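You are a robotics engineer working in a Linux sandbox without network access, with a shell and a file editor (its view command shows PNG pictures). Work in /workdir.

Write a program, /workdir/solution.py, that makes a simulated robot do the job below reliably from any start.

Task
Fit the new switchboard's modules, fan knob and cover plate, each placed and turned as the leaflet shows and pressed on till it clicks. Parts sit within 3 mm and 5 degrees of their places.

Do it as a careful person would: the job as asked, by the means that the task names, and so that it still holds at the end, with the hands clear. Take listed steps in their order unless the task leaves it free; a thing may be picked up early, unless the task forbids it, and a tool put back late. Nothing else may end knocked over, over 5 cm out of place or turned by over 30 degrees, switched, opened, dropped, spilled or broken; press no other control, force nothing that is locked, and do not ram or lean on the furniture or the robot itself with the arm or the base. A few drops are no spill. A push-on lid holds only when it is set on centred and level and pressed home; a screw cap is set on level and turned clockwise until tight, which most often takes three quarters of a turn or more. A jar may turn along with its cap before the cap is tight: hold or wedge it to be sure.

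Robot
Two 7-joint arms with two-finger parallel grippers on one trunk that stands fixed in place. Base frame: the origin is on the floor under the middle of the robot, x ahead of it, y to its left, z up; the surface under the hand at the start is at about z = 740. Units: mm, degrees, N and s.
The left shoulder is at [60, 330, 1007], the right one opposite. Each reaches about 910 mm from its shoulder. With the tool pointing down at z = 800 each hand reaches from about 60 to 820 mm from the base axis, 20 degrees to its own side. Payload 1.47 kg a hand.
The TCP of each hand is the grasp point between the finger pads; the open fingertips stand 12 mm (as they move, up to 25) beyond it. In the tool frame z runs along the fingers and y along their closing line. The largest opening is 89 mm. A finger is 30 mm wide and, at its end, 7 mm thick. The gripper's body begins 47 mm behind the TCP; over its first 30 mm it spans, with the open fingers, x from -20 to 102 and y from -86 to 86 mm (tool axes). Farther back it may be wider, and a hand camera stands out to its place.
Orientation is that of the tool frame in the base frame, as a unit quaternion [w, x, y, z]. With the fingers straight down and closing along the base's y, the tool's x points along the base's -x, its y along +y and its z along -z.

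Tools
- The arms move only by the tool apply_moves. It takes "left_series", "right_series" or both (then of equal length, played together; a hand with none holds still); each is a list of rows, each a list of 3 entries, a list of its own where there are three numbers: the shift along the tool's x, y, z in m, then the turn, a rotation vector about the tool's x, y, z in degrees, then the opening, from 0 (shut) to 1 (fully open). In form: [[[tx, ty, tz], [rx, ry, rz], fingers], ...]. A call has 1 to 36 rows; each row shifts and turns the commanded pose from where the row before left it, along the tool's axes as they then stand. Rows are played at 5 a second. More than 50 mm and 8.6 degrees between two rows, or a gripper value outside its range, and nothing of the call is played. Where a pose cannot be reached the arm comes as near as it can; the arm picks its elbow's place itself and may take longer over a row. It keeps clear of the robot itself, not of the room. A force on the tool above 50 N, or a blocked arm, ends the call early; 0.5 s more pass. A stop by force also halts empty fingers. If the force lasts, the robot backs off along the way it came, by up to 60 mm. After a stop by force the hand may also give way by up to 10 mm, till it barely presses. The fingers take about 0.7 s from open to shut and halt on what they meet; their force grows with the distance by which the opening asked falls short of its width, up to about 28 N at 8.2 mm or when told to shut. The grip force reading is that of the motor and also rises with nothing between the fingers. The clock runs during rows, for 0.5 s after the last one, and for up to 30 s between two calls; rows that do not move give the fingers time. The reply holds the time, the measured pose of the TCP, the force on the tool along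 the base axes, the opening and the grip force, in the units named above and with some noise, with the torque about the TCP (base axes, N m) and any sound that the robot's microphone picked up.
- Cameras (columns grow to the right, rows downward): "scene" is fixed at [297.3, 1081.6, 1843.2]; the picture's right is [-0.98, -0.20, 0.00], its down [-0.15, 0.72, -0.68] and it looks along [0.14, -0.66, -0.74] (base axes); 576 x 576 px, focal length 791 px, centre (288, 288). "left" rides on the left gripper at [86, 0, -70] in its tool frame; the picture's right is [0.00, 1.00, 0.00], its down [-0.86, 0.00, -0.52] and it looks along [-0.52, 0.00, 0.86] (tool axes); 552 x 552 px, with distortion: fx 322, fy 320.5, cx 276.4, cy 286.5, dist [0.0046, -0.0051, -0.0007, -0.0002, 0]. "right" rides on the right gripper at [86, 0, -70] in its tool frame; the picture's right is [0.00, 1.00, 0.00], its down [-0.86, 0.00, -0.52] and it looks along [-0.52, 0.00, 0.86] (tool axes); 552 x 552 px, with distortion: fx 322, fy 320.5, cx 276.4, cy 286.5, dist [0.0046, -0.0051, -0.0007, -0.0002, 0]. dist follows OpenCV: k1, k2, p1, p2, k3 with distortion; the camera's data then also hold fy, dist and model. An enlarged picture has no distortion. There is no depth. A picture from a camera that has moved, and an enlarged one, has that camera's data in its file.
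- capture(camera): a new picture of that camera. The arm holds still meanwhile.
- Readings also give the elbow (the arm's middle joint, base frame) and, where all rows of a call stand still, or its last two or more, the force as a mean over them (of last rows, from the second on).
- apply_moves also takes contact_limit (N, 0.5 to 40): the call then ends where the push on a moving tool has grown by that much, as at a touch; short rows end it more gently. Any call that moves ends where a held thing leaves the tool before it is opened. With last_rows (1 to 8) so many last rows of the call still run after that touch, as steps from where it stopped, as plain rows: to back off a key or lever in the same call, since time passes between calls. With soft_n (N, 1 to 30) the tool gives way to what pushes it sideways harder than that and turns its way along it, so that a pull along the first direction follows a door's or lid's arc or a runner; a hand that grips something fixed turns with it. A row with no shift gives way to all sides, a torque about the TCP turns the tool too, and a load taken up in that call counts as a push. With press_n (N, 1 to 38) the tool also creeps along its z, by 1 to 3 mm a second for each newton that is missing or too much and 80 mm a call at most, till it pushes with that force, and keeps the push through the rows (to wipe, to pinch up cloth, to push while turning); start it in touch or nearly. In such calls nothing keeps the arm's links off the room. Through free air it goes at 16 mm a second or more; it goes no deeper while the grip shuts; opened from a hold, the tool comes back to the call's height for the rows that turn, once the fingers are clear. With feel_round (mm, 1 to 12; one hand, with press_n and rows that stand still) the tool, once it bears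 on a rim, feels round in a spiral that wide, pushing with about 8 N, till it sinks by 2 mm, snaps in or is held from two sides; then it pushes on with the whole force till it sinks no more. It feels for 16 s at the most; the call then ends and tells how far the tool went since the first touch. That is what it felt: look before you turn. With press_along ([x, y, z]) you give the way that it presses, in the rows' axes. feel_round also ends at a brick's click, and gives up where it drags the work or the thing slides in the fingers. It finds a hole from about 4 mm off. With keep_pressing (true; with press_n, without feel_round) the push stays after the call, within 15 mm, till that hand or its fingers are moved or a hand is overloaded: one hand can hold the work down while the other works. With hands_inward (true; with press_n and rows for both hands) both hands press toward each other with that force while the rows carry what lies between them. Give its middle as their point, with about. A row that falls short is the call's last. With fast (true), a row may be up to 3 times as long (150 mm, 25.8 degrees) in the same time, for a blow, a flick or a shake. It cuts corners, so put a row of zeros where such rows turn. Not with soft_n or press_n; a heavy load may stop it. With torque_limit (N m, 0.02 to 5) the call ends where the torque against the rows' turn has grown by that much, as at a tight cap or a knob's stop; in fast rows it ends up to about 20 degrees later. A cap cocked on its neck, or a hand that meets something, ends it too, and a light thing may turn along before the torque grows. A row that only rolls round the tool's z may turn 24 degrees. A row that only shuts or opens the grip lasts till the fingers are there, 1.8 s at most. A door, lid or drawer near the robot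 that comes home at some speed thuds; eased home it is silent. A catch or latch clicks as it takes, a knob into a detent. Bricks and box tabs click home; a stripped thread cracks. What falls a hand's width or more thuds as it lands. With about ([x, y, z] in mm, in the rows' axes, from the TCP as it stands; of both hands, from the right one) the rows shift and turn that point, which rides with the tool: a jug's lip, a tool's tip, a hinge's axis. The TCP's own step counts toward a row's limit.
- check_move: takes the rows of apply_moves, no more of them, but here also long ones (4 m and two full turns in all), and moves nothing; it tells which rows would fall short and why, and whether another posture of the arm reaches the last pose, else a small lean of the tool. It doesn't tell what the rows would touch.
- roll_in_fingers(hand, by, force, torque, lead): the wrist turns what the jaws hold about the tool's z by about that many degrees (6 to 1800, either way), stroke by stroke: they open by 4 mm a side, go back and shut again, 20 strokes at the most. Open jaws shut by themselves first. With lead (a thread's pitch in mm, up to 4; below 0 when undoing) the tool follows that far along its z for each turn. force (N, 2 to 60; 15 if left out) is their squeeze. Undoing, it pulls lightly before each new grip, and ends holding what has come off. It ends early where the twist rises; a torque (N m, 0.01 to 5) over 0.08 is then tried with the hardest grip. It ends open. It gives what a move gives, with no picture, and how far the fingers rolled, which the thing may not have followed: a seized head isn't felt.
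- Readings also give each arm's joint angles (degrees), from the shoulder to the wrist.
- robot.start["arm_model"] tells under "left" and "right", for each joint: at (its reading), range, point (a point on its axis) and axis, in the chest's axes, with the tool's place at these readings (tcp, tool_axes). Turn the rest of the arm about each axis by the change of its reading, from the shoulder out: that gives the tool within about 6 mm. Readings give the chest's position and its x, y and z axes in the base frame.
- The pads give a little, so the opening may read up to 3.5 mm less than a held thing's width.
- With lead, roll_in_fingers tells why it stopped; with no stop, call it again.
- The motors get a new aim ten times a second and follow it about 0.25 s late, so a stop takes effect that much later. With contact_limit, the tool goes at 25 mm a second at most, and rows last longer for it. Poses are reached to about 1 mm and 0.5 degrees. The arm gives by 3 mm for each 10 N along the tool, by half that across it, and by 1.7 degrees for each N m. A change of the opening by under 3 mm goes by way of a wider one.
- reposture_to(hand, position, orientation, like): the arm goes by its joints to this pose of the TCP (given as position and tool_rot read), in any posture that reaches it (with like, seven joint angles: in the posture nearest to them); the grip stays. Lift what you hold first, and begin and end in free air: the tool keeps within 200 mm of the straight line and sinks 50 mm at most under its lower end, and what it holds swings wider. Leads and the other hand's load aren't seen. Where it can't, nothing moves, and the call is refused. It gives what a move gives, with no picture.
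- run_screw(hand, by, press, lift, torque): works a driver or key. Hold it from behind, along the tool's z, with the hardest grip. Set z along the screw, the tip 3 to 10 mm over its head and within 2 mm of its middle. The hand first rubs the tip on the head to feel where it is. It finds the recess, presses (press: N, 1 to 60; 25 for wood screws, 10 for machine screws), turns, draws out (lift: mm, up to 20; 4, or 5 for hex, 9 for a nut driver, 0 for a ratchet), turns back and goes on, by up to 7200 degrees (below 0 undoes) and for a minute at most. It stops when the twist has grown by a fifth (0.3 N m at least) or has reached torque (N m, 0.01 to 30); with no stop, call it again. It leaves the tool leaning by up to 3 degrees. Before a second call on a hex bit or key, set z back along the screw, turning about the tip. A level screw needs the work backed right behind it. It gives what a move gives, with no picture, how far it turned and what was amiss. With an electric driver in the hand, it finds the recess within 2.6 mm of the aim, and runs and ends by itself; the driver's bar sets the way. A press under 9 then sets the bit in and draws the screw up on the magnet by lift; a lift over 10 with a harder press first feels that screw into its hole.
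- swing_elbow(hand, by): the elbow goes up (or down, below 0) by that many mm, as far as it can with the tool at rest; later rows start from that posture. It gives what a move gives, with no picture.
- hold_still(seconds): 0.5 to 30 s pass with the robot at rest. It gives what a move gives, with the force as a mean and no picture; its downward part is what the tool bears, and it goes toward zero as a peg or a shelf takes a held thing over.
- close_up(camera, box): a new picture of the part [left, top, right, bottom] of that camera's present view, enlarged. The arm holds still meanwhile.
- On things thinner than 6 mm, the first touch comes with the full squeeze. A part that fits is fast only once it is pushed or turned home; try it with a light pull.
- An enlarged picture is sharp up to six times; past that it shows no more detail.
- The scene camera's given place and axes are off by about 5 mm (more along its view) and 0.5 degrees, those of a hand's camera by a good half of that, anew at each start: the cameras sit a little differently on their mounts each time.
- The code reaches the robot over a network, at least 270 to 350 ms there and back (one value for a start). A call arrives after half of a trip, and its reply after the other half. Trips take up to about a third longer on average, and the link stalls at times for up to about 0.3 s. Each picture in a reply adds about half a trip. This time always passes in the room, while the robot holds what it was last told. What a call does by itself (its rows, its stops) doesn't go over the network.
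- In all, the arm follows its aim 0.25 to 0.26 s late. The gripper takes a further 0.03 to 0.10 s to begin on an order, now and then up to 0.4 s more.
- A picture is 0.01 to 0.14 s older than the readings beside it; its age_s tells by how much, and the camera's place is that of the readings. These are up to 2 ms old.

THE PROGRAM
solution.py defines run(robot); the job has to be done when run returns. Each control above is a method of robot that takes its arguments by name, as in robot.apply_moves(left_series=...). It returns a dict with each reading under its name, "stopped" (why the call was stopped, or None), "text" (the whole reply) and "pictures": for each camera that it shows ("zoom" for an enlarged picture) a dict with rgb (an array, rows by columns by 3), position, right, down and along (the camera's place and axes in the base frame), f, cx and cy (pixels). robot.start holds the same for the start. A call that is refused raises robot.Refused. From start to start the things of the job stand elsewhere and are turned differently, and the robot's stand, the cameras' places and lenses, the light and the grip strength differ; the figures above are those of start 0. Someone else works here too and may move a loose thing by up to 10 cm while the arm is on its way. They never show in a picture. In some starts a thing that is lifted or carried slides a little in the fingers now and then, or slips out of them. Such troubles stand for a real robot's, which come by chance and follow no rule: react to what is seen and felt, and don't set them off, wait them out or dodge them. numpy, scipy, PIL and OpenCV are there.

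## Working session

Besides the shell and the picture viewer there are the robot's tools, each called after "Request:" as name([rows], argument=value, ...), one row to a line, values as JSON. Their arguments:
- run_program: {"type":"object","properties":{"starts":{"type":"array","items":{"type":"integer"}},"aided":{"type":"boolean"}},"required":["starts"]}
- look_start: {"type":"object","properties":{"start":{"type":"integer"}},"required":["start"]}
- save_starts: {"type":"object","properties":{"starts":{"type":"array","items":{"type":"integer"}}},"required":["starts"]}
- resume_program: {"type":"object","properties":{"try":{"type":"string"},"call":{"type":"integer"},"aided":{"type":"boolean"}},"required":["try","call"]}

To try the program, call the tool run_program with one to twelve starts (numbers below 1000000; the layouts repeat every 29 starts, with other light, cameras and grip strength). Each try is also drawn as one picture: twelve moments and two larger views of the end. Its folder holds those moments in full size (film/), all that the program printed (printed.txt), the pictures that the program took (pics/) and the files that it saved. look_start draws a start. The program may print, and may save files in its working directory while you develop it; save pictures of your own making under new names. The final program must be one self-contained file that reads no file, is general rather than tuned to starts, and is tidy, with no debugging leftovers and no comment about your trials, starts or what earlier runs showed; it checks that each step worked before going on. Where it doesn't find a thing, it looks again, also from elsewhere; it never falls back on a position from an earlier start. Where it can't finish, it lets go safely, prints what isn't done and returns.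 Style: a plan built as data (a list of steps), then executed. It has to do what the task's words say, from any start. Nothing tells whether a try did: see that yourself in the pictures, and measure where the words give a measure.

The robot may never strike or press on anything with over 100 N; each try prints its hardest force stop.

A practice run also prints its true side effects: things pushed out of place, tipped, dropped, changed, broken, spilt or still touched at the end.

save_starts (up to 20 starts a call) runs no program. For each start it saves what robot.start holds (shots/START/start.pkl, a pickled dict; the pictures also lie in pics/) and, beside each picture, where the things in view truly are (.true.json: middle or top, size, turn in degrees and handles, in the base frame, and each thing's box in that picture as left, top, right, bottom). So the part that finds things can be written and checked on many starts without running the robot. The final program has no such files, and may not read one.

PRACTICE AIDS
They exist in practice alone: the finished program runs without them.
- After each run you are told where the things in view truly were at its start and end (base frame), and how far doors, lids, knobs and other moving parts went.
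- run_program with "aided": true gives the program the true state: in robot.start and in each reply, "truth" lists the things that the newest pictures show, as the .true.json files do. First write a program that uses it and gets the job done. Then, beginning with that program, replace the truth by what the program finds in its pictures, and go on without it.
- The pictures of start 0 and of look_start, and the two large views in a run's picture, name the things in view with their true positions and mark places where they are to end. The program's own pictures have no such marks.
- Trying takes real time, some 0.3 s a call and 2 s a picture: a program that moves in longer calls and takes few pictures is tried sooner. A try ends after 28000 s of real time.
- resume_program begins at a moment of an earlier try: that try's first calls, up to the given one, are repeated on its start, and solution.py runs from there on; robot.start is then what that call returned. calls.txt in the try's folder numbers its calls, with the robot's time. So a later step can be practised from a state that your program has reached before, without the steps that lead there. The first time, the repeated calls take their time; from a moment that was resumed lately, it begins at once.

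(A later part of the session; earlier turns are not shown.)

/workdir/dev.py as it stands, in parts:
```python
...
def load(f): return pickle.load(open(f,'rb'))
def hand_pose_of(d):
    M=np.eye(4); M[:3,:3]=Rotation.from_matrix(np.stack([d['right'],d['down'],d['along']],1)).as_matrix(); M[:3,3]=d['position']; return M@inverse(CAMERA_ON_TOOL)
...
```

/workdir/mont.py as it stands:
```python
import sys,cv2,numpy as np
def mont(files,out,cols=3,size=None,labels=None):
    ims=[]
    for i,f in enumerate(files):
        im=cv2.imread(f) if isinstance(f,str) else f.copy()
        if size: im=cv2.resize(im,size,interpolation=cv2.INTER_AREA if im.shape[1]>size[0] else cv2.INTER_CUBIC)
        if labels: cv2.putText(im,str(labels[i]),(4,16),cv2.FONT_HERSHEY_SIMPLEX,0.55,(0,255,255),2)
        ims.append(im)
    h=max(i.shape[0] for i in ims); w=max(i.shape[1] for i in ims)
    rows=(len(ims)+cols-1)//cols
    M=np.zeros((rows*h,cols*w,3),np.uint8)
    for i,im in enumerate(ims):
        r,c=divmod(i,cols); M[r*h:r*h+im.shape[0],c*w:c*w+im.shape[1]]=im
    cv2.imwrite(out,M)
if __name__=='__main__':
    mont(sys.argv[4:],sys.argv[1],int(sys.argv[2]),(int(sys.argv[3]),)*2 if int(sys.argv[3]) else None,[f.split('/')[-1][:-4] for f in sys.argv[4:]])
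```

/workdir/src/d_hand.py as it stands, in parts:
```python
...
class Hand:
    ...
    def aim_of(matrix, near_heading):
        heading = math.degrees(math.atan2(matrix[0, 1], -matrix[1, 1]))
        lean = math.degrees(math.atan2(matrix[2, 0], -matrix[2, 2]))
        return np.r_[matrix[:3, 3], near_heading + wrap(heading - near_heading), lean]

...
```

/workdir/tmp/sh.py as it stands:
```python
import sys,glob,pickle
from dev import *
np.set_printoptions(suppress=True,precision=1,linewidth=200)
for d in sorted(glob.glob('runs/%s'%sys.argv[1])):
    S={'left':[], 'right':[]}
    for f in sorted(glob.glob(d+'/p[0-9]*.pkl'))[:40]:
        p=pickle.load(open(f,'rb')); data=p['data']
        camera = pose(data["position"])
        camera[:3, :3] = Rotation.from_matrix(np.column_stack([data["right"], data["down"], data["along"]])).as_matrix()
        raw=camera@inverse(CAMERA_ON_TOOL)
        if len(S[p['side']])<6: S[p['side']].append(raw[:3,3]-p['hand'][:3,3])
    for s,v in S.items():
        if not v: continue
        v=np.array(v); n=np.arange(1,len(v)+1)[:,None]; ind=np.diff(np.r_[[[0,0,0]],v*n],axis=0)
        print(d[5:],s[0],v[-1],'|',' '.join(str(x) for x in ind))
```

```bash
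cd /workdir && ls runs | cut -c1-3 | uniq -c | tr '\n' ' '; ls shots | wc -l; ./py tmp/sh.py '03[0-2]_*' | awk '{print}' | cut -c1-170 | awk -F'[][]' '{split($2,a," "); m=sqrt(a[1]^2+a[2]^2+a[3]^2); if (m>1.3) print}'; cat > tmp/sh2.py <<'E'
from dev import *
np.set_printoptions(suppress=True,precision=1,linewidth=200)
for f in sorted(glob.glob('shots/*/start.pkl'),key=lambda f:int(f.split('/')[1])):
    s=load(f); out=[]
    for side in ('left','right'):
        h=hand_pose_of(s['pictures'][side]); w,x,y,z=s[side+'_tool_rot']; R=Rotation.from_quat([x,y,z,w]).as_matrix()
        out+=[h[:3,3]-s[side+'_position'],Rotation.from_matrix(R.T@h[:3,:3]).as_rotvec(degrees=True)]
    print(f.split('/')[1],*out)
E
./py tmp/sh2.py | head -40
```

```text
      1 003       1 004       1 005       1 006       1 007       1 008       1 009       1 010       1 011       1 012       1 013       1 014       2 015       8 016       1 017       1 018       3 019       1 020       8 021       1 022       8 023      12 024       3 025       6 026      12 027       8 028      10 029      10 030      12 031      12 032      10 033       8 034 29
030_start305 r [ 1.3 -0.2 -0.4] | [ 0.3  0.6 -0.7] [ 1.6 -0.1  0. ] [ 1.5 -0.9 -0.3] [ 1.1 -0.2 -1.1] [ 1.7 -0.1 -0. ] [ 1.4 -0.4 -0.3]
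030_start313 r [ 0.8  1.  -0.6] | [ 0.8  1.  -0.7] [ 0.4  0.8 -0.7] [ 1.3  0.9 -0.5] [ 1.3  1.2 -0.8] [ 0.6  1.  -0.4] [ 0.6  1.1 -0.4]
031_start340 r [ 1.6  0.6 -0.2] | [ 2.5 -0.4  1.1] [ 1.   1.  -0.6] [ 1.5  1.  -0.2] [ 1.8  0.8 -0.1] [ 1.5  0.5 -0.6] [ 1.5  0.6 -0.7]
031_start343 r [-1.2  0.2 -0.5] | [-1.1  0.1 -0.6] [-1.1  0.5 -0.4] [-0.9  0.1 -0.6] [-1.6  0.2 -0.5] [-1.2  0.2 -0.6] [-1.2  0.2 -0.6]
031_start352 l [ 1.  -0.9  0.1] | [ 0.8 -0.8 -0.3] [ 0.8 -0.7 -0.3] [ 1.1 -0.9  0.8] [ 1.2 -1.1  0.8] [ 0.8 -1.1 -0.2] [ 1.1 -0.7 -0.4]
031_start352 r [ 1.3 -0.  -0.5] | [ 1.6 -0.2 -0.4] [ 1.4  0.3 -0. ] [ 1.1  0.4 -0.2] [ 1.1  0.6 -0.7] [ 1.4 -0.6 -0.7] [ 1.4 -0.5 -0.7]
031_start359 r [ 1.3  0.4 -0.8] | [ 0.9  0.4 -1.2] [ 0.8  0.4 -0.6] [ 1.2  0.4 -0.2] [ 1.5 -0.  -0.4] [ 2.   0.9 -1.1] [ 1.6  0.6 -1.1]
032_start374 r [ 1.7  1.4 -0.4] | [1.6 0.2 0.4] [ 0.6  2.5 -1.2] [ 2.6  1.7 -0.7] [ 0.7  2.4 -0.1] [ 2.3  0.7 -0.4] [ 2.3  0.7 -0.4]
032_start381 r [ 0.3 -1.3 -0.5] | [-0.2 -1.4 -0.3] [ 0.5 -1.3 -1. ] [ 0.3 -1.  -0.8] [ 0.5 -0.8 -0.3] [ 0.4 -1.6 -0.4] [ 0.3 -1.6 -0.5]
0 [ 0.6 -0.7  0.2] [0. 0. 0.] [ 1.  -0.1 -0.5] [0. 0. 0.]
1 [-0.8 -0.5  0.4] [ 0.1 -0.  -0.1] [-1.  -1.1 -0.9] [ 0.1 -0.  -0.1]
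2 [ 0.4 -0.4  0.2] [-0.1  0.  -0.1] [ 1.   0.5 -0.6] [-0.1  0.1 -0. ]
3 [ 0.2 -0.5 -0. ] [ 0.   0.  -0.1] [ 0.4 -0.2 -0.4] [ 0.   0.  -0.1]
4 [-1.  -0.4  0.3] [ 0.   0.1 -0.1] [-0.6 -0.8 -0.3] [ 0.1  0.1 -0. ]
5 [ 0.2 -0.5  0.2] [-0.  -0.  -0.1] [ 0.7 -0.2 -0.5] [-0.  0. -0.]
6 [-0.1  0.6  0.1] [ 0.   0.1 -0.1] [-0.2  1.2 -0.6] [0.  0.1 0. ]
7 [ 0.6 -0.7  0.4] [0.  0.1 0.1] [ 0.8 -0.3 -1. ] [0.  0.1 0.1]
8 [-0.7 -0.4  0.2] [ 0.   0.  -0.1] [-0.2 -1.  -0.6] [ 0.   0.  -0.1]
9 [-1.1  0.3  0.4] [ 0.  -0.1  0.1] [-1.1 -0.1 -0.4] [-0.  -0.  -0.1]
10 [-0.5  0.6 -0.1] [ 0.   0.1 -0.1] [-0.7  0.4 -0.8] [ 0.   0.1 -0. ]
11 [0.2 0.5 0.5] [-0. -0.  0.] [-0.   0.6 -0.3] [-0.  -0.1  0. ]
12 [-1.1  0.2  0.1] [ 0.  -0.1  0.1] [-1.4 -0.5 -0.4] [ 0.  -0.1  0.1]
13 [-0.1 -0.5  0.3] [-0.  -0.  -0.1] [ 0.3 -0.6 -0.4] [-0.  -0.  -0.1]
14 [0.5 0.2 0. ] [ 0.   0.1 -0.1] [ 0.3  0.4 -0.7] [ 0.   0.  -0.1]
15 [0.5 0.3 0.2] [-0.   0.1 -0.1] [ 0.2  0.7 -0.6] [-0.   0.1 -0.1]
16 [-0.6  1.   0.2] [-0.  0. -0.] [-0.9  0.7 -0.5] [ 0.   0.  -0.1]
17 [-0.8  0.4  0.2] [0.1 0.  0.1] [-1.1  0.2 -0.4] [ 0.1 -0.  -0. ]
18 [-0.  -0.6  0.4] [-0.1  0.1  0. ] [ 0.7 -0.7 -0.8] [-0.   0.1 -0.1]
19 [-0.5 -1.   0.2] [0.1 0.1 0. ] [ 0.3 -1.5 -1.2] [0.1 0.1 0. ]
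20 [-0.4 -0.8  0.3] [ 0.  0. -0.] [ 0.1 -1.  -0.5] [ 0. -0. -0.]
21 [0.2 1.  0.4] [-0.1  0.  -0.1] [-0.6  1.  -0.3] [-0.   0.  -0.1]
22 [-0.7 -0.4  0.2] [-0.   0.1 -0. ] [-0.5 -0.9 -0.7] [-0.   0.1 -0. ]
23 [-0.9  0.3  0.4] [-0.1  0.1  0.1] [-1.2  0.3 -0.8] [-0.1  0.2  0. ]
24 [-1.2 -0.3  0.1] [ 0.   0.1 -0.1] [-1.  -0.6 -0.7] [-0.   0.1 -0.1]
25 [0.5 0.  0.1] [-0.1  0.1  0. ] [ 0.5  0.2 -0.4] [-0.1  0.1  0.1]
26 [-0.1  0.3  0.2] [-0.1  0.1  0. ] [-0.1  1.2 -0.6] [-0.   0.1  0.1]
27 [-0.2  1.   0.3] [ 0.1  0.  -0.1] [-1.   1.1 -0.7] [ 0.1  0.  -0.1]
28 [-0.5  0.9  0.1] [-0.   0.1 -0. ] [-0.9  0.9 -0.7] [-0.  0. -0.]
```

Request:
save_starts(starts=[5805])

```text
shots/5805: start.pkl, pics/000_scene.true.json, pics/000_right.true.json, pics/000_left.true.json
```

```bash
cd /workdir && ./py tmp/sh2.py | tail -1; cat > tmp/sh3.py <<'E'
from dev import *
np.set_printoptions(suppress=True,precision=1,linewidth=200)
s=load('shots/5805/start.pkl'); s0=load('shots/5/start.pkl')
for x in (s,s0):
    print({k:(v if k!='rgb' else v.shape) for k,v in x['pictures']['left'].items()}, x['left_position'],x['left_tool_rot'],x['chest position'])
print(s['text'][:1500])
for n in range(1,14):
    p=load('runs/034_start5805/p%03d.pkl'%n); print(n,p['side'],Hand.aim_of(p['hand'],0))
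E
./py tmp/sh3.py
```

```text
5805 [-2.4 -0.2 -1.2] [-0.  -0.  -0.2] [ 0.4  0.6 -0.2] [-0.   0.1 -0.1]
{'position': array([ 276.1,  143. , 1148.3]), 'right': array([-0.,  1.,  0.]), 'down': array([0.9, 0. , 0.5]), 'along': array([ 0.5,  0. , -0.9]), 'f': 322.0, 'cx': 276.4, 'cy': 286.5, 'fy': 320.5, 'dist': array([ 0., -0., -0., -0.,  0.]), 'model': 'radial', 'age_s': 0.021, 'rgb': (552, 552, 3)} [364.5, 143.4, 1079.5] [0.0, 0.0, 1.0, 0.0] [-0.1, 0.1, 1007.0]
{'position': array([ 346.9,  163.4, 1125. ]), 'right': array([-0.,  1.,  0.]), 'down': array([0.9, 0. , 0.5]), 'along': array([ 0.5,  0. , -0.9]), 'f': 322.0, 'cx': 276.4, 'cy': 286.5, 'fy': 320.5, 'dist': array([ 0., -0., -0., -0.,  0.]), 'model': 'radial', 'age_s': 0.114, 'rgb': (552, 552, 3)} [432.7, 164.0, 1054.8] [0.0, 0.0, 1.0, 0.0] [0.0, -0.0, 1007.0]
t: 0.0
left_position: [364.5, 143.4, 1079.5]
left_tool_rot: [0.0, 0.0, 1.0, 0.0]
left_contact_force: [0.3, 0.0, 0.3]
left_torque: [0.01, -0.01, -0.01]
left_finger_gap: 88.9
left_finger_force: 0.1
left_joint angles: [61.4, -26.1, -23.2, 121.2, -10.0, 83.1, -138.4]
left_elbow: [35.2, 412.2, 1291.7]
right_position: [427.5, -177.6, 1070.6]
right_tool_rot: [0.001, 0.0, 1.0, 0.0]
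right_contact_force: [-0.7, 0.7, 0.3]
right_torque: [-0.02, 0.02, 0.02]
right_finger_gap: 88.6
right_finger_force: 0.0
right_joint angles: [83.4, -26.6, -48.4, 115.4, -19.7, 83.3, -139.5]
right_elbow: [91.2, -432.8, 1285.7]
chest position: [-0.1, 0.1, 1007.0]
chest axes: [[1.0, 0.0004, 0.0], [-0.0004, 1.0, 0.0], [0.0, 0.0, 1.0]]
1 left [ 667.    70.7 1064.7  -23.1   19.9]
2 left [ 666.9   70.7 1064.7  -23.2   20. ]
3 left [ 578.9  141.1 1035.2  -20.    20.4]
4 left [ 579.   141.1 1035.3  -20.    20.4]
5 left [566.2  30.4 883.   55.3  50. ]
6 left [632.2 141.  936.2 -94.7   5.2]
7 left [550.5 153.  908.7 -19.6  35.1]
8 left [615.4 115.  936.   30.1   5.1]
9 right [511.7 145.3 882.7 -11.1  50.1]
10 right [626.6  70.4 927.6  88.8  20. ]
11 right [558.4  68.4 909.7  38.9  35.1]
12 right [572.4 136.4 927.1 -11.4  20.1]
13 left [ 667.3   73.3 1064.1  -23.    19.8]
```

```bash
cd /workdir && grep -n -B9 "cannot be brought" runs/034_start2913/printed.txt | sed -e 's/  */ /g' | cut -c1-330 | head -60
```

```text
46- 86 153.3 SOUND heard: snap
47- 86 153.3 move l stop to [732. 72.5 818.9 2. 15. ] off [-0.3 -0.3 14.3 -0.1 0.3] F [0.2 0.4 1.9] gap 0.0 heard: snap 
48- 87 154.4 pressed rocker above 0.3 {'snap': 1}
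49- 87 154.4 STEP 1 rocker
50- 90 158.8 plan rocker [ 483.1 -284.3 739.7] y52.8 t0.0 right w44 pick [ 485. -282. 781. -127. 35.] place [726. 47. 816. 92. 35.] seat d8 [ -8. -39. -15. 145. -5. 58. -19.]
51- 93 164.2 identify p31 [ 483. -284. 740.] rocker [ 482.8 -285.6 739.1] y53.0 t0.0 rocker w337 sh0.90 sup0.92 | err [-0.2 -0.6 -0.9] y0.0 tilt0
52- 94 168.7 move r ok to [ 484.7 -283. 780.8 -127. 35. ] off [ 2.6 -2.6 0.8 0.1 -0.2] F [-0.7 -0.5 0.6] gap 60.0 
53- 95 170.4 grip 0 gap 44.4 
54- 97 171.5 cannot right [725.7 47. 858.7 92. 35. ] short: row 7 (row 7: the arm is stretched; short by 151.0 mm and 0.0 degrees; another posture of the arm reaches the last pose)
55:Trying again: the rocker cannot be brought to its place.
56-100 175.4 move r ok to [ 484.5 -283.3 797.7 -127. 35. ] off [-0.8 0.3 0.2 -0.2 -0.1] F [ 0.3 -0.1 -0.2] gap 44.4 
57-101 178.1 move r stop to [ 484.5 -283.3 779.7 -127. 35. ] off [-0.1 -1.2 2. -0.2 -0.1] F [-0.2 -0.7 0.6] gap 44.4 
58-102 179.3 grip 51 gap 50.3 
59-106 185.3 plan rocker [ 482.8 -285.6 739.1] y53.0 t0.0 right w44 pick [ 486. -282. 781. -127. 45.] place [726. 45. 816. 92. 45.] seat d8 [ -9. -39. -14. 145. -4. 59. -20.]
60-109 191.4 identify p32 [ 483. -286. 740.] rocker [ 482.2 -287.2 739.6] y53.0 t0.0 rocker w350 sh0.93 sup1.00 | err [ 0.2 -0.2 -0.4] y0.0 tilt0
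61-110 196.2 move r ok to [ 484.9 -283.5 781.9 -127. 45. ] off [-1.5 0. -0.4 -0.2 -0. ] F [-0.7 0.3 0.6] gap 59.6 
62-111 198.2 grip 0 gap 44.7 
63-115 210.8 move r SHORT to [725.7 45.9 858.5 92. 45. ] off [-107.1 -93. -8.3 -0. -0.1] F [ 0.9 -1. -0.4] gap 44.7 ['right hand out of reach, approached as far as the arm can: row 10 (row 10: the arm is stretched; short by 21.0 mm and 0.0 degrees)', [-163.1, -81.4, 134.4, 24.1, -89.4, -85.6, 82.4]]
64-116 210.8 cannot right [725.7 45.9 858.5 92. 45. ] short: row 1 (row 1: the arm is stretched; short by 142.0 mm and 0.0 degrees; another posture of the arm reaches the last pose)
65:Trying again: the rocker cannot be brought to its place.
--
91-159 300.8 pressed rocker above 0.3 {'snap': 1}
92-159 300.8 STEP 2 rocker
93-161 305.8 wound left [-58. -41. 25. 144. 28. 64. -47.]
94-162 308.5 unwound left [ -7. -38. -16. 145. -5. 58. -19.]
95-163 308.5 plan rocker [ 482.2 -287.2 739.6] y53.0 t0.0 right w44 pick [ 484. -285. 781. -127. 35.] place [727. 23. 816. 92. 35.] seat d8 [ -0. -40. -21. 144. -10. 60. -14.]
96-166 313.8 identify p36 [ 482. -287. 740.] rocker [ 483.7 -288.1 738.9] y53.1 t0.0 rocker w305 sh0.90 sup0.78 | err [-0.3 -1.1 -1.1] y0.1 tilt0
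97-167 319.5 move r ok to [ 485.6 -285.6 780.6 -126.9 35. ] off [-1. -0.2 0. 0. 0.1] F [ 0.8 1. -0.1] gap 59.7 
98-168 321.4 grip 0 gap 44.4 
99-170 322.4 cannot right [727.1 24.8 857.8 92.1 35. ] short: row 7 (row 7: the arm is stretched; short by 146.0 mm and 0.0 degrees; another posture of the arm reaches the last pose)
100:Trying again: the rocker cannot be brought to its place.
101-173 326.2 move r ok to [ 484.8 -286.6 796.6 -126.9 35. ] off [-0.2 -0.4 1.9 0. 0.1] F [-0.3 -0.1 0.4] gap 44.4 
102-174 329.1 move r stop to [ 484.8 -286.6 778.6 -126.9 35. ] off [ 1.1 -0.4 2. 0. -0.3] F [ 0. -0.2 0.8] gap 44.4 
103-175 330.6 grip 51 gap 50.3 
104-179 336.9 plan rocker [ 483.7 -288.1 738.9] y53.1 t0.0 right w44 pick [ 486. -284. 781. -127. 45.] place [727. 22. 816. 92. 45.] seat d8 [ -3. -41. -19. 146. -9. 59. -16.]
105-182 342.7 identify p37 [ 484. -288. 740.] rocker [ 485. -288.8 739.4] y53.0 t0.0 rocker w337 sh0.89 sup0.97 | err [ 0. -0.8 -0.6] y-0.0 tilt0
106-183 347.6 move r ok to [ 487.8 -285.2 781.8 -127. 45. ] off [ 1.2 1.1 -0.8 0. 0.1] F [ 0.9 -0.1 -0.1] gap 59.4 
107-184 349.5 grip 0 gap 44.4 
108-186 350.7 cannot right [727.2 20.5 858. 92.1 45. ] short: row 7 (row 7: the arm is stretched; short by 151.0 mm and 0.0 degrees; another posture of the arm reaches the last pose)
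109:Trying again: the rocker cannot be brought to its place.
```

```bash
cd /workdir && grep -n "pop" runs/034_start5805/printed.txt | sed -e 's/  */ /g' | cut -c1-200 | head -40; cat src/g_planning.py | sed -n 1,110p
```

```text
645:881 1445.9 SOUND heard: pop
682:930 1535.2 pressed socket above 1.1 {'pop': 1, 'snap': 1}
686:936 1545.4 pressed rocker above 0.4 {'pop': 1, 'snap': 1}
690:942 1558.1 pressed regulator above 1.4 {'pop': 1, 'snap': 1}
694:948 1570.0 pressed rocker above 0.6 {'pop': 1, 'snap': 1}
698:954 1579.8 pressed rocker above 0.8 {'pop': 1, 'snap': 1}
702:960 1590.6 pressed rocker above 0.8 {'pop': 1, 'snap': 1}
703:A part may be loose: one was heard to pop out, and none clicked when pressed again.
895:1204 2001.7 SOUND heard: pop
896:1204 2001.7 move l stop to [628. 125.8 811.9 -90.7 0. ] off [ 1.3 -0.9 21.1 0.2 -0.2] F [-0.4 0. 0.1] gap 0.2 heard: pop 
899:1206 2010.6 pressed cover above 0.4 {'pop': 1, 'snap': 1}
903:1212 2020.3 pressed socket above 1.4 {'pop': 1, 'snap': 1}
907:1218 2030.3 pressed cover above 0.6 {'pop': 1, 'snap': 1}
911:1223 2038.3 SOUND heard: pop
912:1223 2038.3 pressed regulator above 1.4 {'pop': 2, 'snap': 2}
916:1229 2048.6 pressed rocker above 1.0 {'pop': 1, 'snap': 1}
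920:1235 2061.3 pressed rocker above 0.7 {'pop': 1, 'snap': 1}
924:1241 2071.7 pressed power above 0.8 {'pop': 1, 'snap': 1}
928:1247 2082.0 pressed rocker above 0.6 {'pop': 1, 'snap': 1}
932:1253 2092.4 pressed charger above 0.9 {'pop': 1, 'snap': 1}
936:1259 2104.6 pressed knob above 1.3 {'pop': 1, 'snap': 1}
940:1265 2116.7 pressed rocker above 0.6 {'pop': 1, 'snap': 1}
944:1271 2126.9 pressed indicator above 0.8 {'pop': 1, 'snap': 1}
948:1277 2137.2 pressed blank above 1.0 {'pop': 1, 'snap': 1}
949:A part may be loose: one was heard to pop out, and none clicked when pressed again.
# ---------------------------------------------------------------- planning moves

HOVER, SPARE_OPENING, RELEASE = 42.0, 15.0, 6.0
# How the fingers lean, how far below a thing's waist their tips go, and how far off their middle they hold it.
PLAIN_GRIPS = (0, -12, 12, 24, 35, 45), (8, 4), (0,)
COVER_GRIPS = (0, -12, 12, 24, 35, 45), (8, 4, 2.5, 1), (0,)
AWKWARD_GRIPS = (-30, -24, -12, 0, 15, 30, 45, 52, 57, 62), (8, 4, 1), (0, -8, 8)
LEAN_RANGE = (-36, 66)
SLANT = 0.42   # the steepest slope of a line along which level fingers can still close
# How a part is set down, best first: how it is to lie, how far it is still rocked onto an edge, and how high it is let go.
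SET_DOWNS = [(UPRIGHT, 0, 0), (UPRIGHT, 0.3, 0), (UPRIGHT, 0.6, 2),
             (ON_A_SIDE, 0, 0), (ON_A_SIDE, 0.6, 3), (FACE_DOWN, 0, 0)]


def route(hand, start, end, points, obstacles, allowed=lambda aim: True):
    """Waypoints from start to end that keep these points of the tool clear, or None."""
    def lifted(aim, level):
        higher = (raised(aim, by) for by in np.linspace(max(level - aim[2], 0), 0, 5))
        return next(aim for aim in higher if hand.spare_reach(aim) > spare)

    margin = min(12, clearance(start, points, obstacles) - 1, clearance(end, points, obstacles) - 1)
    spare = min(8, hand.spare_reach(start) - 1, hand.spare_reach(end) - 1)
    for lift, hub_reach in itertools.product((0, 30, 60, 110, 180, 260), (None, 620, 540, 460)):
        level = min(start[2], end[2]) + lift
        waypoints = [lifted(start, level), lifted(end, level), end]
        if hub_reach:
            hub = hand.shoulder + hub_reach * heading_vector(hand.bearing((start + end) / 2))
            hub[0], hub[2] = max(hub[0], 420), (max(start[2], level) + max(end[2], level)) / 2
            waypoints[1:1] = [np.r_[hub, aim[3:]] for aim in (start, end)]
        aims = [aim for a, b in zip([start] + waypoints, waypoints) for aim in between(a, b, 20, 10)]
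        if (all(hand.spare_reach(aim) > spare and allowed(aim) for aim in aims)
                and all(clearance(aim, points, obstacles) > margin for aim in aims)):
            return [b for a, b in zip([start] + waypoints, waypoints) if not np.allclose(a, b)] or [end]
    return None


def aim_with(point_of_tool, point, heading, lean):
    """The aim that brings a point of the tool to a point in the room."""
    return np.r_[point - carry(tool_pose((0, 0, 0, heading, lean)), point_of_tool), heading, lean]


def viewpoints(hand, point, distance, obstacles, swings=(0, -30, 30, -60, 60), leans=(20, 35, 50)):
    """Aims from which the hand's camera sees a point past the fingers, the most direct ones first."""
    sight = CAMERA_ON_TOOL[:3, 3] + distance * np.array([-math.sin(math.radians(20)), 0, math.cos(math.radians(20))])
    for lean, swing in itertools.product(leans, swings):
        aim = hand.unwound(aim_with(sight, point, hand.bearing(point) + swing, lean))
        if hand.comfortable(aim, 25) and clearance(aim, hand_points(FULL_OPENING), obstacles) > 20:
            yield aim


def stretch(hand, aim):
    """How awkward it is for the arm to come down to an aim; infinite if it cannot."""
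    if not (hand.comfortable(aim, 8) and hand.comfortable(raised(aim, HOVER), 8) and LEAN_RANGE[0] < aim[4] < LEAN_RANGE[1]):
        return math.inf
    return abs(aim[4]) / 15 + max(0, 35 - hand.spare_reach(aim)) / 15 + max(0, abs(hand.twist(aim)) - 100) / 25


def crowding(aim, gap, obstacles):
    room = clearance(aim, hand_points(round(gap)), obstacles)
    return 4 / room if room > 1.4 else math.inf


@dataclass
class Grip:
    hand: Hand
    kind: str
    width: float
    held: np.ndarray   # the thing's pose in the tool's frame

    def aim_for(self, at):
        """The aim at which the thing has this pose."""
        return self.hand.unwound(Hand.aim_of(at @ inverse(self.held), 0))

    def suits(self, rest):
        """Can the hand set the thing on the level like this, with its closing line level and its fingers clear?"""
        aim = self.aim_for(rest)
        return (abs((rest @ inverse(self.held))[2, 1]) < SLANT and LEAN_RANGE[0] < aim[4] < LEAN_RANGE[1]
                and carry(tool_pose(aim), hand_points(round(self.width + RELEASE)))[:, 2].min() > 2)

    def points(self):
        return np.concatenate([hand_points(round(self.width)), carry(self.held, bulk_points(self.kind))])


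def pinches(thing):
    """(point, line, width) for each place where fingers can close on a thing; if it lies face down, its foot."""
    kind, face_down = KINDS[thing.kind], thing.pose[2, 2] < -0.5
    point = carry(thing.pose, (0, 0, 4.5)) if face_down else thing.middle
    for angle in range(0, 360, 15 if thing.kind == "knob" else 90):
        width = np.ptp(kind.bulk[0].corners @ heading_vector(angle)) if face_down else kind.widths[angle // 90 % 2]
        yield point, thing.pose[:3, :3] @ heading_vector(angle), width
    height = corners_of(kind.bulk)[:, 2].max()
    for side in (-1, 1):
        yield carry(thing.pose, (0, 0, height / 2)) + (0, 0, 4), side * thing.pose[:3, 2], height
        if thing.kind == "cover" and thing.astray:   # by an end, with one finger in a window
            for x, y in itertools.product((-90.5, 90.5), (-ROW, ROW)):
                yield carry(thing.pose, (x, y, kind.waist)), side * thing.pose[:3, 0], 44.0


def grips(hands, thing, obstacles):
    """The ways to take a thing as it lies, each with its cost."""
    choices = AWKWARD_GRIPS if thing.astray else COVER_GRIPS if thing.kind == "cover" else PLAIN_GRIPS
    for point, line, width in pinches(thing):
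        if width is None or abs(line[2]) > SLANT:
            continue
        for lean, depth, aside in itertools.product(*choices):
            pad = (np.clip(aside - 0.2 * lean, -9, 9), 0, fingertip(width) - depth)
            aim = aim_with(pad, point, math.degrees(math.atan2(line[0], -line[1])), lean)
            costs = [stretch(hand, aim) + (2 - depth / 4) ** 3 + abs(aside) / 4 + 10 * abs(line[2]) for hand in hands]
            crowded = crowding(aim, width + SPARE_OPENING, obstacles) if min(costs) < math.inf else math.inf
            for hand, cost in zip(hands, costs):
```

```bash
cd /workdir && ./lg 034_start5805 868 884 170; echo ...; ./lg 034_start5805 915 968 170 | grep -v "grip 0"; echo ...; ./lg 034_start5805 1160 1226 170; grep -c "SOUND.*pop" runs/03[0-4]_*/printed.txt | grep -v ":0"; grep -c "may be loose" runs/03[0-4]_*/printed.txt | grep -v ":0"
```

```text
869 1426.9 box p125 [627.9 125.7 793.7] y-90.7 t0.2 sup0.95 | err [-3.2 0.7 -0.3] y0.3 tilt0
869 1426.9 inhand | err [0.5 3.2 -0.7] y0.4 tilt1
870 1430.2 move l ok to [594.1 183.5 841.8 -90.7 -0. ] off [-0.8 -0.6 -1. -0.1 0. ] F [-0.2 -0.8 0.2] gap 44.2 
870 1430.2 settled [-0.8 -0.6 -1. ]
871 1432.5 move l stop to [594.1 183.5 824.8 -90.7 -0. ] off [-0.1 -0.3 9.5 -0.1 0. ] F [-1. 0.4 -0.2] gap 44.2 
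872 1434.0 move l stop to [594.1 183.5 824.8 -90.7 -0. ] off [0.3 -0.5 9.5 -0.1 0. ] F [-0.2 0.9 0. ] gap 44.2 
876 1436.7 box p126 [627.7 125.7 793.8] y-90.7 t0.2 sup0.95 | err [-3.4 0.7 -0.2] y0.3 tilt0
876 1436.7 inhand | err [-0.6 2.5 -0.7] y0.3 tilt0
877 1439.9 move l ok to [595.1 182.3 841.9 -90.7 -0. ] off [1.3 1.2 0.6 0. 0.3] F [-0.6 -0.2 0.1] gap 44.2 
878 1441.0 settled [0. 0.4 0.7]
879 1443.1 move l stop to [595.1 182.3 824.9 -90.7 -0. ] off [0.4 0.1 9.6 0. 0. ] F [-0.5 1.4 0.2] gap 44.2 
880 1444.7 move l stop to [595.1 182.3 824.9 -90.7 -0. ] off [-0.1 0.1 9.6 0. 0. ] F [-0.9 0.8 1.2] gap 44.2 
881 1445.9 SOUND heard: pop
884 1447.2 box p127 [627.9 125.7 793.9] y-90.7 t0.3 sup0.95 | err [-3.2 0.7 -0.1] y0.3 tilt0
884 1447.2 inhand | err [-0. 2.4 -0.4] y0.4 tilt0
...
915 1505.4 move l ok to [432.4 -263.8 781.9 -103. 0. ] off [0.4 0.7 -0.2 -0.2 0.1] F [0.1 -0.2 1.1] gap 37.2 
920 1514.8 box p131 [628.2 124.9 793.6] y-90.7 t0.1 sup0.95 | err [-2.7 -0.1 -0.4] y0.3 tilt0
920 1514.8 inhand | err [0.3 -0.2 -0.3] y0.4 tilt0
921 1518.6 move l ok to [594. 181.6 842.4 -0.7 -0. ] off [-0.3 -0.3 0.4 0.2 0. ] F [0.5 -0.5 -0.2] gap 21.8 
921 1518.6 settled [-0.3 -0.3 0.4]
922 1520.9 move l ok to [594. 181.6 829.4 -0.7 -0. ] off [1.3 -0.2 0.9 0. 0.3] F [2.2 -0.1 1.2] gap 21.8 
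923 1522.1 grip 28 gap 27.6 
924 1523.8 press indicator
928 1532.0 move l stop to [594. 147.8 817.9 -0.7 0. ] off [0.1 0.5 10.1 -0.2 -0.1] F [-0.1 0.3 -0.9] gap 0.0 
929 1533.9 move l stop to [594. 147.8 812.9 -0.7 0. ] off [0.2 0.4 15.1 -0.2 -0.1] F [-0.2 0.2 0.6] gap 0.0 
930 1535.2 pressed socket above 1.1 {'pop': 1, 'snap': 1}
934 1542.2 move l stop to [663.5 180.7 820.5 -0.7 0. ] off [-2. 0. 9.6 0. -0.1] F [-0.2 -0.4 1.2] gap 0.0 
935 1544.2 move l stop to [663.5 180.7 815.5 -0.7 0. ] off [-0.8 -0.3 14.4 0. -0.1] F [0.7 -0.2 1.2] gap 0.0 
936 1545.4 pressed rocker above 0.4 {'pop': 1, 'snap': 1}
939 1550.5 grip 31 gap 31.0 
940 1554.8 move l stop to [662.2 79.4 818.2 -90.7 0. ] off [0.6 -0.6 10.3 -0.2 -0.1] F [0.5 0.3 1.2] gap 31.0 
941 1556.9 move l stop to [662.2 79.4 813.2 -90.7 0. ] off [0.7 -0.8 15.4 -0.2 0.2] F [-0.3 -0.3 0.2] gap 31.4 
942 1558.1 pressed regulator above 1.4 {'pop': 1, 'snap': 1}
946 1566.7 move l stop to [663.1 151. 823.3 -90.7 15. ] off [0.5 -0.1 9.7 0.1 0. ] F [-0.8 1.6 -0.3] gap 0.1 
947 1568.8 move l stop to [663.1 151. 818.3 -90.7 15. ] off [0.3 -0.1 14.6 0.1 -0. ] F [-0.7 0. 0.7] gap 0.1 
948 1570.0 pressed rocker above 0.6 {'pop': 1, 'snap': 1}
952 1576.5 move l stop to [662.8 128.5 823.3 -90.7 15. ] off [0.7 0.2 9.9 0.1 0.1] F [0.2 1. 0.1] gap 0.1 
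953 1578.5 move l stop to [662.8 128.5 818.3 -90.7 15. ] off [0.6 0.3 14.8 0.1 0.1] F [-1.3 -0.2 0.8] gap 0.1 
954 1579.8 pressed rocker above 0.8 {'pop': 1, 'snap': 1}
958 1587.3 move l stop to [666.1 106.9 823.3 -60.7 15. ] off [0.4 -0.9 9.8 0. 0.1] F [0.3 0.8 1. ] gap 0.1 
959 1589.4 move l stop to [666.1 106.9 818.3 -60.7 15. ] off [0.2 -0.9 14.8 -0. -0. ] F [-0.7 -0.5 1.8] gap 0.1 
960 1590.6 pressed rocker above 0.8 {'pop': 1, 'snap': 1}
A part may be loose: one was heard to pop out, and none clicked when pressed again.
964 1597.1 move l stop to [594.5 181.6 820.5 -60.7 0. ] off [1.1 0.8 14.8 -0.2 -0.1] F [0.6 -0.7 0.4] gap 0.1 
965 1599.5 SOUND heard: snap
965 1599.5 move l stop to [594.5 181.6 815.5 -60.7 0. ] off [0.7 0.6 14.5 -0.2 -0.2] F [-0.4 1. 1.2] gap 0.1 heard: snap 
966 1600.8 pressed indicator above 0.5 {'snap': 2}
966 1600.8 STEP 7 power
967 1600.8 plan power [465.4 106.2 739.7] y-19.2 t0.0 left w44 pick [465. 106. 780. -19. -0.] place [594. 114. 814. -91. -0.] seat d8 [9. 21. 7. 104. -3. 55. -43.]
...
1161 1910.2 box p154 [630.9 125. 793.5] y-90.7 t0.1 sup0.90 | err [-0.2 0. -0.5] y0.3 tilt0
1161 1910.2 inhand | err [0.4 0.5 -0.5] y-0.5 tilt1
1162 1914.9 move r ok to [664.5 79.2 854.5 59.3 12. ] off [-0.5 -0.1 0.4 0.2 0.2] F [-0.7 0.3 -0.1] gap 25.6 
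1162 1914.9 settled [-0.5 -0.1 0.4]
1163 1917.5 move r ok to [664.5 79.2 838.5 59.3 12. ] off [-0. -0.3 -0.3 -0.1 -0.2] F [1.3 -1.4 -1. ] gap 25.6 
1164 1918.7 grip 32 gap 32.6 
1165 1920.5 press knob
1168 1923.4 in mouth [155] [-0.1 -0.1 3.6] y3.3 t0.0 | err [-0.3 0.7 0.5] y0.6 tilt0
1170 1927.2 move r ok to [663.8 77.9 838. 62.6 12. ] off [-0.1 0.5 -0.3 -0. 0.3] F [0.4 -0.9 -0.2] gap 41.5 
1170 1927.2 settled [-0.1 0.5 -0.3]
1171 1928.4 grip 23 gap 25.6 
1173 1930.7 grip 32 gap 32.2 
1177 1933.8 in mouth [156] [-0.3 -0.3 3.4] y1.0 t0.1 | err [0.5 0.9 0.4] y0.2 tilt0
1180 1937.2 grip 0 gap 0.1 
1181 1943.0 SOUND heard: snap
1181 1943.0 move r stop to [668.5 85.8 839.6 59.3 15. ] off [-0.4 -0.8 6.8 -0.1 0.1] F [0.1 1. 1. ] gap 0.1 heard: snap 
1182 1944.2 pressed knob above 1.8 {'snap': 1}
1182 1944.2 STEP 11 cover
1185 1950.0 plan cover [623.1 495.5 750.1] y113.7 t0.7 left w23 pick [623. 495. 774. -66. 0.] place [631. 125. 818. -91. 0.] seat d8 [-7. -39. -16. 145. -5. 59. -19.]
1188 1953.8 cover p157 [622.4 495.5 751. ] y113.7 t0.6 | err [-3.6 1.5 -1. ] y179.7 tilt0
1189 1957.6 move l ok to [622.5 495.4 775.1 -66.3 -0. ] off [0.4 -0.1 0.4 -0.1 -0.1] F [0.5 0.4 -0.1] gap 37.9 
1190 1958.8 grip 0 gap 23.1 
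1194 1965.3 box p158 [628. 125.8 793.5] y-90.7 t0.2 sup0.87 | err [-3. 0.9 -0.5] y0.3 tilt0
1194 1965.3 inhand | err [0. 2.4 -1.3] y-179.6 tilt0
1195 1970.2 move l ok to [628.2 125.4 847.3 -90.7 0.4] off [0.4 -0.3 1.9 0. 0.2] F [-0.7 0.6 -0.5] gap 23.1 
1195 1970.2 settled [0.4 -0.3 1.9]
1196 1972.6 move l ok to [628.2 125.4 832.3 -90.7 0.4] off [0.5 -0.8 -0.2 0. -0.3] F [-0.3 0.2 -1.2] gap 23.1 
1196 1972.6 settled [0.5 -0.8 -0.2]
1197 1973.8 grip 29 gap 29.5 
1198 1975.6 press cover
1201 1979.4 grip 0 gap 0.2 
1202 1982.5 move l stop to [628. 125.8 816.9 -90.7 0. ] off [0.3 0.1 19.2 0. 0.1] F [0. -0.1 0.1] gap 0.2 
1203 1999.9 FEEL [628.5 125.6 835.7] ['the left tool went since the first touch: [0.2, -0.2, -0.3]']
1204 2001.7 SOUND heard: pop
1204 2001.7 move l stop to [628. 125.8 811.9 -90.7 0. ] off [1.3 -0.9 21.1 0.2 -0.2] F [-0.4 0. 0.1] gap 0.2 heard: pop 
1205 2009.4 SOUND heard: snap
1205 2009.4 FEEL [625.2 132.6 826.3] ['the left tool went since the first touch: [-3.7, 7.4, -6.6]', 'heard: snap', 'stopped in row 3 (left hand): it sank and bears again
1206 2010.6 pressed cover above 0.4 {'pop': 1, 'snap': 1}
1209 2013.1 grip 0 gap 0.2 
1210 2017.3 move l stop to [593.8 148.7 817.8 -90.7 0. ] off [0.2 0.6 10.4 -0.2 -0. ] F [-0.5 -0.4 0.3] gap 0.2 
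1211 2019.1 move l stop to [593.8 148.7 812.8 -90.7 0. ] off [0.2 0.6 15.4 -0.2 -0. ] F [-0.2 -0.8 0.6] gap 0.2 
1212 2020.3 pressed socket above 1.4 {'pop': 1, 'snap': 1}
1215 2023.0 grip 0 gap 0.2 
1216 2027.2 move l stop to [628. 125.8 816.9 -90.7 0. ] off [1. -0. 9.5 0.3 -0. ] F [0.2 -0.1 1. ] gap 0.2 
1217 2029.0 move l stop to [628. 125.8 811.9 -90.7 0. ] off [1.5 -0.3 14.6 0. -0. ] F [-0.5 0.1 0.4] gap 0.2 
1218 2030.3 pressed cover above 0.6 {'pop': 1, 'snap': 1}
1221 2033.0 grip 31 gap 31.1 
1222 2037.1 SOUND heard: snap
1222 2037.1 move l stop to [662. 80.4 818.1 -90.7 0. ] off [1. 0.4 10.4 -0.2 0. ] F [-0.3 0.3 1.3] gap 31.1 heard: snap 
1223 2038.3 SOUND heard: pop
1223 2038.3 pressed regulator above 1.4 {'pop': 2, 'snap': 2}
1226 2041.3 grip 0 gap 0.0 
runs/030_start321/printed.txt:1
runs/031_start340/printed.txt:1
runs/032_start374/printed.txt:1
runs/032_start376/printed.txt:1
runs/032_start392/printed.txt:1
runs/034_start2915/printed.txt:2
runs/034_start5805/printed.txt:3
runs/034_start5805/printed.txt:2
```

```bash
cd /workdir && cat src/g_planning.py | sed -n 110,201p; sed -n 55,143p src/b_shapes.py
```

```text
            for hand, cost in zip(hands, costs):
                if cost + crowded < math.inf:
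                    yield cost + crowded, Grip(hand, thing.kind, width, inverse(tool_pose(aim)) @ thing.pose)


def release_height(grip, seat, obstacles):
    """How far above its seat a part is when the fingers can go no lower; None if that is too high."""
    aim, (least, most) = grip.aim_for(seat), KINDS[grip.kind].let_go
    points = hand_points(round(grip.width + RELEASE))
    return next((height for height in range(least, most + 1)
                 if clearance(raised(aim, height), points, obstacles) > 1.2), None)


def seating_cost(grip, seat, obstacles):
    cost = stretch(grip.hand, grip.aim_for(seat))
    height = release_height(grip, seat, obstacles) if cost < math.inf else None
    return math.inf if height is None else cost + 0.15 * (height - KINDS[grip.kind].let_go[0])


def ways_to_seat(hands, thing, step, bench):
    """(cost, grip, seat) for each way to carry a thing straight to its seat."""
    obstacles, others = bench.obstacles(), bench.obstacles(without=thing)
    ways = [(cost + seating_cost(grip, seat, others) + 0.5 * grip.hand.parked, grip, seat)
            for cost, grip in grips(hands, thing, obstacles) for seat in bench.seats(step)]
    return [way for way in ways if way[0] < math.inf]


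def ways_to_set_down(options, thing, bench, lie, onward):
    """(grip, pose) for setting a thing on a free spot, best first; onward(pose) is the cost of going on from there."""
    others, ways = bench.obstacles(without=thing), []
    spots = sorted(bench.free_spots(without=thing), key=lambda spot: np.linalg.norm(spot - bench.box[:3, 3] + (150, 0, 0)))
    tilts, rocked, height = lie
    for rest in (pose((0, 0, height)) @ rest for rest in resting_poses(thing.kind, tilts, rocked)):
        suited = [(cost, grip) for cost, grip in options if grip.suits(rest)][:8]
        for spot, yaw in itertools.product(spots[:60], range(0, 360, 30)) if suited else ():
            at, way = pose(spot, yaw) @ rest, np.linalg.norm(spot - thing.middle)
            further = min(onward(at), 15) + way / 400 + 3 * (way < 80)
            ways += [(cost + stretch(grip.hand, grip.aim_for(at)) + further, grip, at) for cost, grip in suited]
    for _, grip, at in sorted((way for way in ways if way[0] < math.inf), key=lambda way: way[0]):
        load = carry(pose((0, 0, 4)) @ at, bulk_points(thing.kind))
        if (crowding(grip.aim_for(at), grip.width + RELEASE, others) < 2
                and min(solid.distances(load).min() for solid in others) > 2):
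            yield grip, at


def onward_cost(hands, thing, step, bench):
    """A function that tells the cost of carrying a thing to its seat from a pose on the table."""
    others = bench.obstacles(without=thing)
    options = [(cost + seating_cost(grip, seat, others), grip) for seat in bench.seats(step)
               for cost, grip in grips(hands, Thing(thing.kind, seat @ pose((0, 0, 25))), others)]
    options = sorted(options, key=lambda option: option[0])[:6]
    return lambda at: min([cost + stretch(grip.hand, grip.aim_for(at)) for cost, grip in options], default=math.inf)


def righting_cost(hands, at):
    """How awkward it is to take a tipped part in such a way that it can be stood up."""
    facing = math.degrees(math.atan2(at[1, 2], at[0, 2]))
    return min(stretch(hand, np.r_[at[:3, 3], facing, -24]) for hand in hands)


def ways_to_carry(hands, things, step, bench):
    """(thing, grip, pose, whether that is its seat): straight to the seat, else to a spot from which it is easier.

    The last resort is to move what stands close to the things out of the way.
    """
    ways = [(cost, thing, grip, seat) for thing in things if not thing.astray
            for cost, grip, seat in ways_to_seat(hands, thing, step, bench)]
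    for _, thing, grip, seat in sorted(ways, key=lambda way: way[0])[:16]:
        yield thing, grip, seat, True
    gaps = {other: min(np.linalg.norm(other.middle - thing.middle) for thing in things) for other in bench.things}
    for thing in sorted((other for other in gaps if gaps[other] < 75), key=lambda other: (gaps[other], other.astray)):
        options = sorted(grips(hands, thing, bench.obstacles()), key=lambda option: option[0])
        onward = onward_cost(hands, thing, step, bench) if thing in things else lambda at: 0
        for lie in SET_DOWNS if thing.astray and thing.kind in PARTS else SET_DOWNS[:1]:
            cost = onward if lie[0] is UPRIGHT else functools.partial(righting_cost, hands)
            for grip, at in itertools.islice(ways_to_set_down(options, thing, bench, lie, cost), 30):
                yield thing, grip, at, False


def ways_to_press(hands, step, bench, obstacles):
    """(cost, hand, aim, opening) for the ways to set the fingertips on a seated part."""
    opening = 0 if step.kind != "regulator" else 31 if step in bench.done else 17   # astride its knob or its shaft
    top = carry(bench.box, np.add(step.place, (0, 0, KINDS[step.kind].top)))
    ways = []
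    for hand, swing, lean in itertools.product(hands, range(0, 360, 15), (0, 15, 25, 35, 45)):
        aim = hand.unwound(aim_with((-14 if lean else 0, 0, fingertip(opening)), top, yaw_of(bench.box) + swing, lean))
        cost = stretch(hand, aim) + abs(aim[3] - hand.aim[3]) / 90 + np.linalg.norm(aim[:3] - hand.aim[:3]) / 100
        if cost < math.inf:
            ways.append((cost + crowding(raised(aim, 0.7), opening, obstacles), hand, aim, opening))
    return sorted((way for way in ways if way[0] < math.inf), key=lambda way: way[0])


    turns: tuple = (0,)  # yaws at which it looks and fits the same


def module(units, paint, details, top=FACE, turns=(0,)):
    width = units * PITCH - 0.65
    shape = [block(width - 3.5, 38.8, 0, BODY + 0.3, "dark"), block(width, 44.55, BODY + 0.3, FACE, paint)] + details
    return Kind(shape, [solid for solid in shape if not solid.flat], (width, 44.55), 25.0, top, (10, 14), FIRM, turns)


def cover_frame(low, high):
    return ([block(44, 147, low, high, "gold", x=x) for x in (-90.5, 90.5)]
            + [block(225, length, low, high, "gold", y=y) for y, length in ((-65.5, 16), (0, 23), (65.5, 16))])


def dots(paint, *spots):
    return [disc(size, FACE, FACE + 0.1, paint, x, y) for x, y, size in spots]


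def paddle(paint, dash):
    return [block(18.1, 39.6, FACE, 30.8, paint, slope=-0.057), block(8.9, 2.9, 32.3, 32.4, dash, y=-14.65)]


KNOB = [disc(26.2, 0, 13.5, "grey"), disc(24, 13.5, 14.9, "grey")]
KINDS = {
    "rocker": module(1, "light", paddle("light", "dark"), 31.5),
    "power": module(1, "light", paddle("red", "light"), 31.5),
    "indicator": module(1, "light", [block(14.85, 29.8, FACE, 30.9, "orange")], 31.5, (0, 180)),
    "charger": module(1, "dark", [block(6.7, 14.7, FACE, FACE + 0.1, "light"),
                                  block(4.4, 12.45, FACE + 0.1, FACE + 0.2, "blue")], turns=(0, 180)),
    "blank": module(1, "light", [], turns=(0, 180)),
    "socket": module(2, "light", dots("dark", (0, 10.75, 7.5), (-8.5, -1, 4.7), (8.5, -1, 4.7),
                                      (-9.5, -11.55, 5.9), (9.5, -11.55, 5.9))),
    "regulator": module(2, "light", dots("red", (0, 17.9, 3.9)) + dots("dark", (12.65, -12.65, 2.3), (0, -17.9, 2.9))
                        + [disc(5.9, FACE, 38.3, "grey")]),
    "knob": Kind([disc(6.2, -0.1, 0, "dark")] + KNOB + [block(2.05, 9.7, 14.9, 15, "light", y=7.35)],
                 KNOB, (26.2, 26.2), 11.0, 15.0, (5, 8), GENTLE),
    "cover": Kind(cover_frame(7.3, 7.8), cover_frame(0, 8), (None, 23.0), 7.0, 8.0, (5, 16), FIRM, (0, 180)),
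}
PARTS = [kind for kind in KINDS if kind != "cover"]


def leaflet_part(depth, paint):
    """The leaflet, which leans back from its lower edge, as far as this depth."""
    return Solid([(-210, 0), (210, 0), (210, depth), (-210, depth)], 0, 3, paint, slope=1.72)


LEAFLET = leaflet_part(155, "light")
BOX_BASE = block(290, 200, -BOX_HEIGHT, BASE_HEIGHT - BOX_HEIGHT, "wood")
BOX_ARROW = block(44, 30, -38, -37, y=86)
BOX_HOUSING = block(222.3, 144.5, -38, -0.2, "light")


@dataclass(frozen=True)
class Step:
    """A part and its place: x and y from the middle of the box's top, z of the part's underside."""
    kind: str
    place: tuple


def slot(kind, row, first, units=1):
    return Step(kind, ((first + units / 2 - 3) * PITCH, row * ROW, -BODY))


# The leaflet's steps, one to a line.
PLAN = [
    slot("rocker", 1, 0), slot("rocker", 1, 1), slot("rocker", 1, 2), slot("rocker", 1, 3),
    slot("regulator", 1, 4, 2),
    slot("socket", -1, 1, 2), slot("indicator", -1, 0),
    slot("power", -1, 3),
    slot("blank", -1, 5), slot("charger", -1, 4),
    Step("knob", (2 * PITCH, ROW, FACE - BODY)),
    Step("cover", (0.0, 0.0, 0.0)),
]


def standing_out(step):
    """What shows of a fitted part, in the box's frame."""
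    shape = KINDS[step.kind].shape
    return placed(shape[1:] if step.place[2] < 0 else shape, pose(step.place))


def box_shape(done):
    """The box with the parts of these steps in it."""
    holes = [block(KINDS[step.kind].widths[0] - 1.95, 40.85, -0.1, 0, "dark", *step.place[:2])
             for step in PLAN if step.place[2] < 0 and step not in done]
    parts = sorted((solid for step in done for solid in standing_out(step)), key=lambda s: s.corners[:, 2].min())
    return [BOX_HOUSING, block(218.2, 140.1, -0.2, -0.1, "grey")] + holes + parts
```

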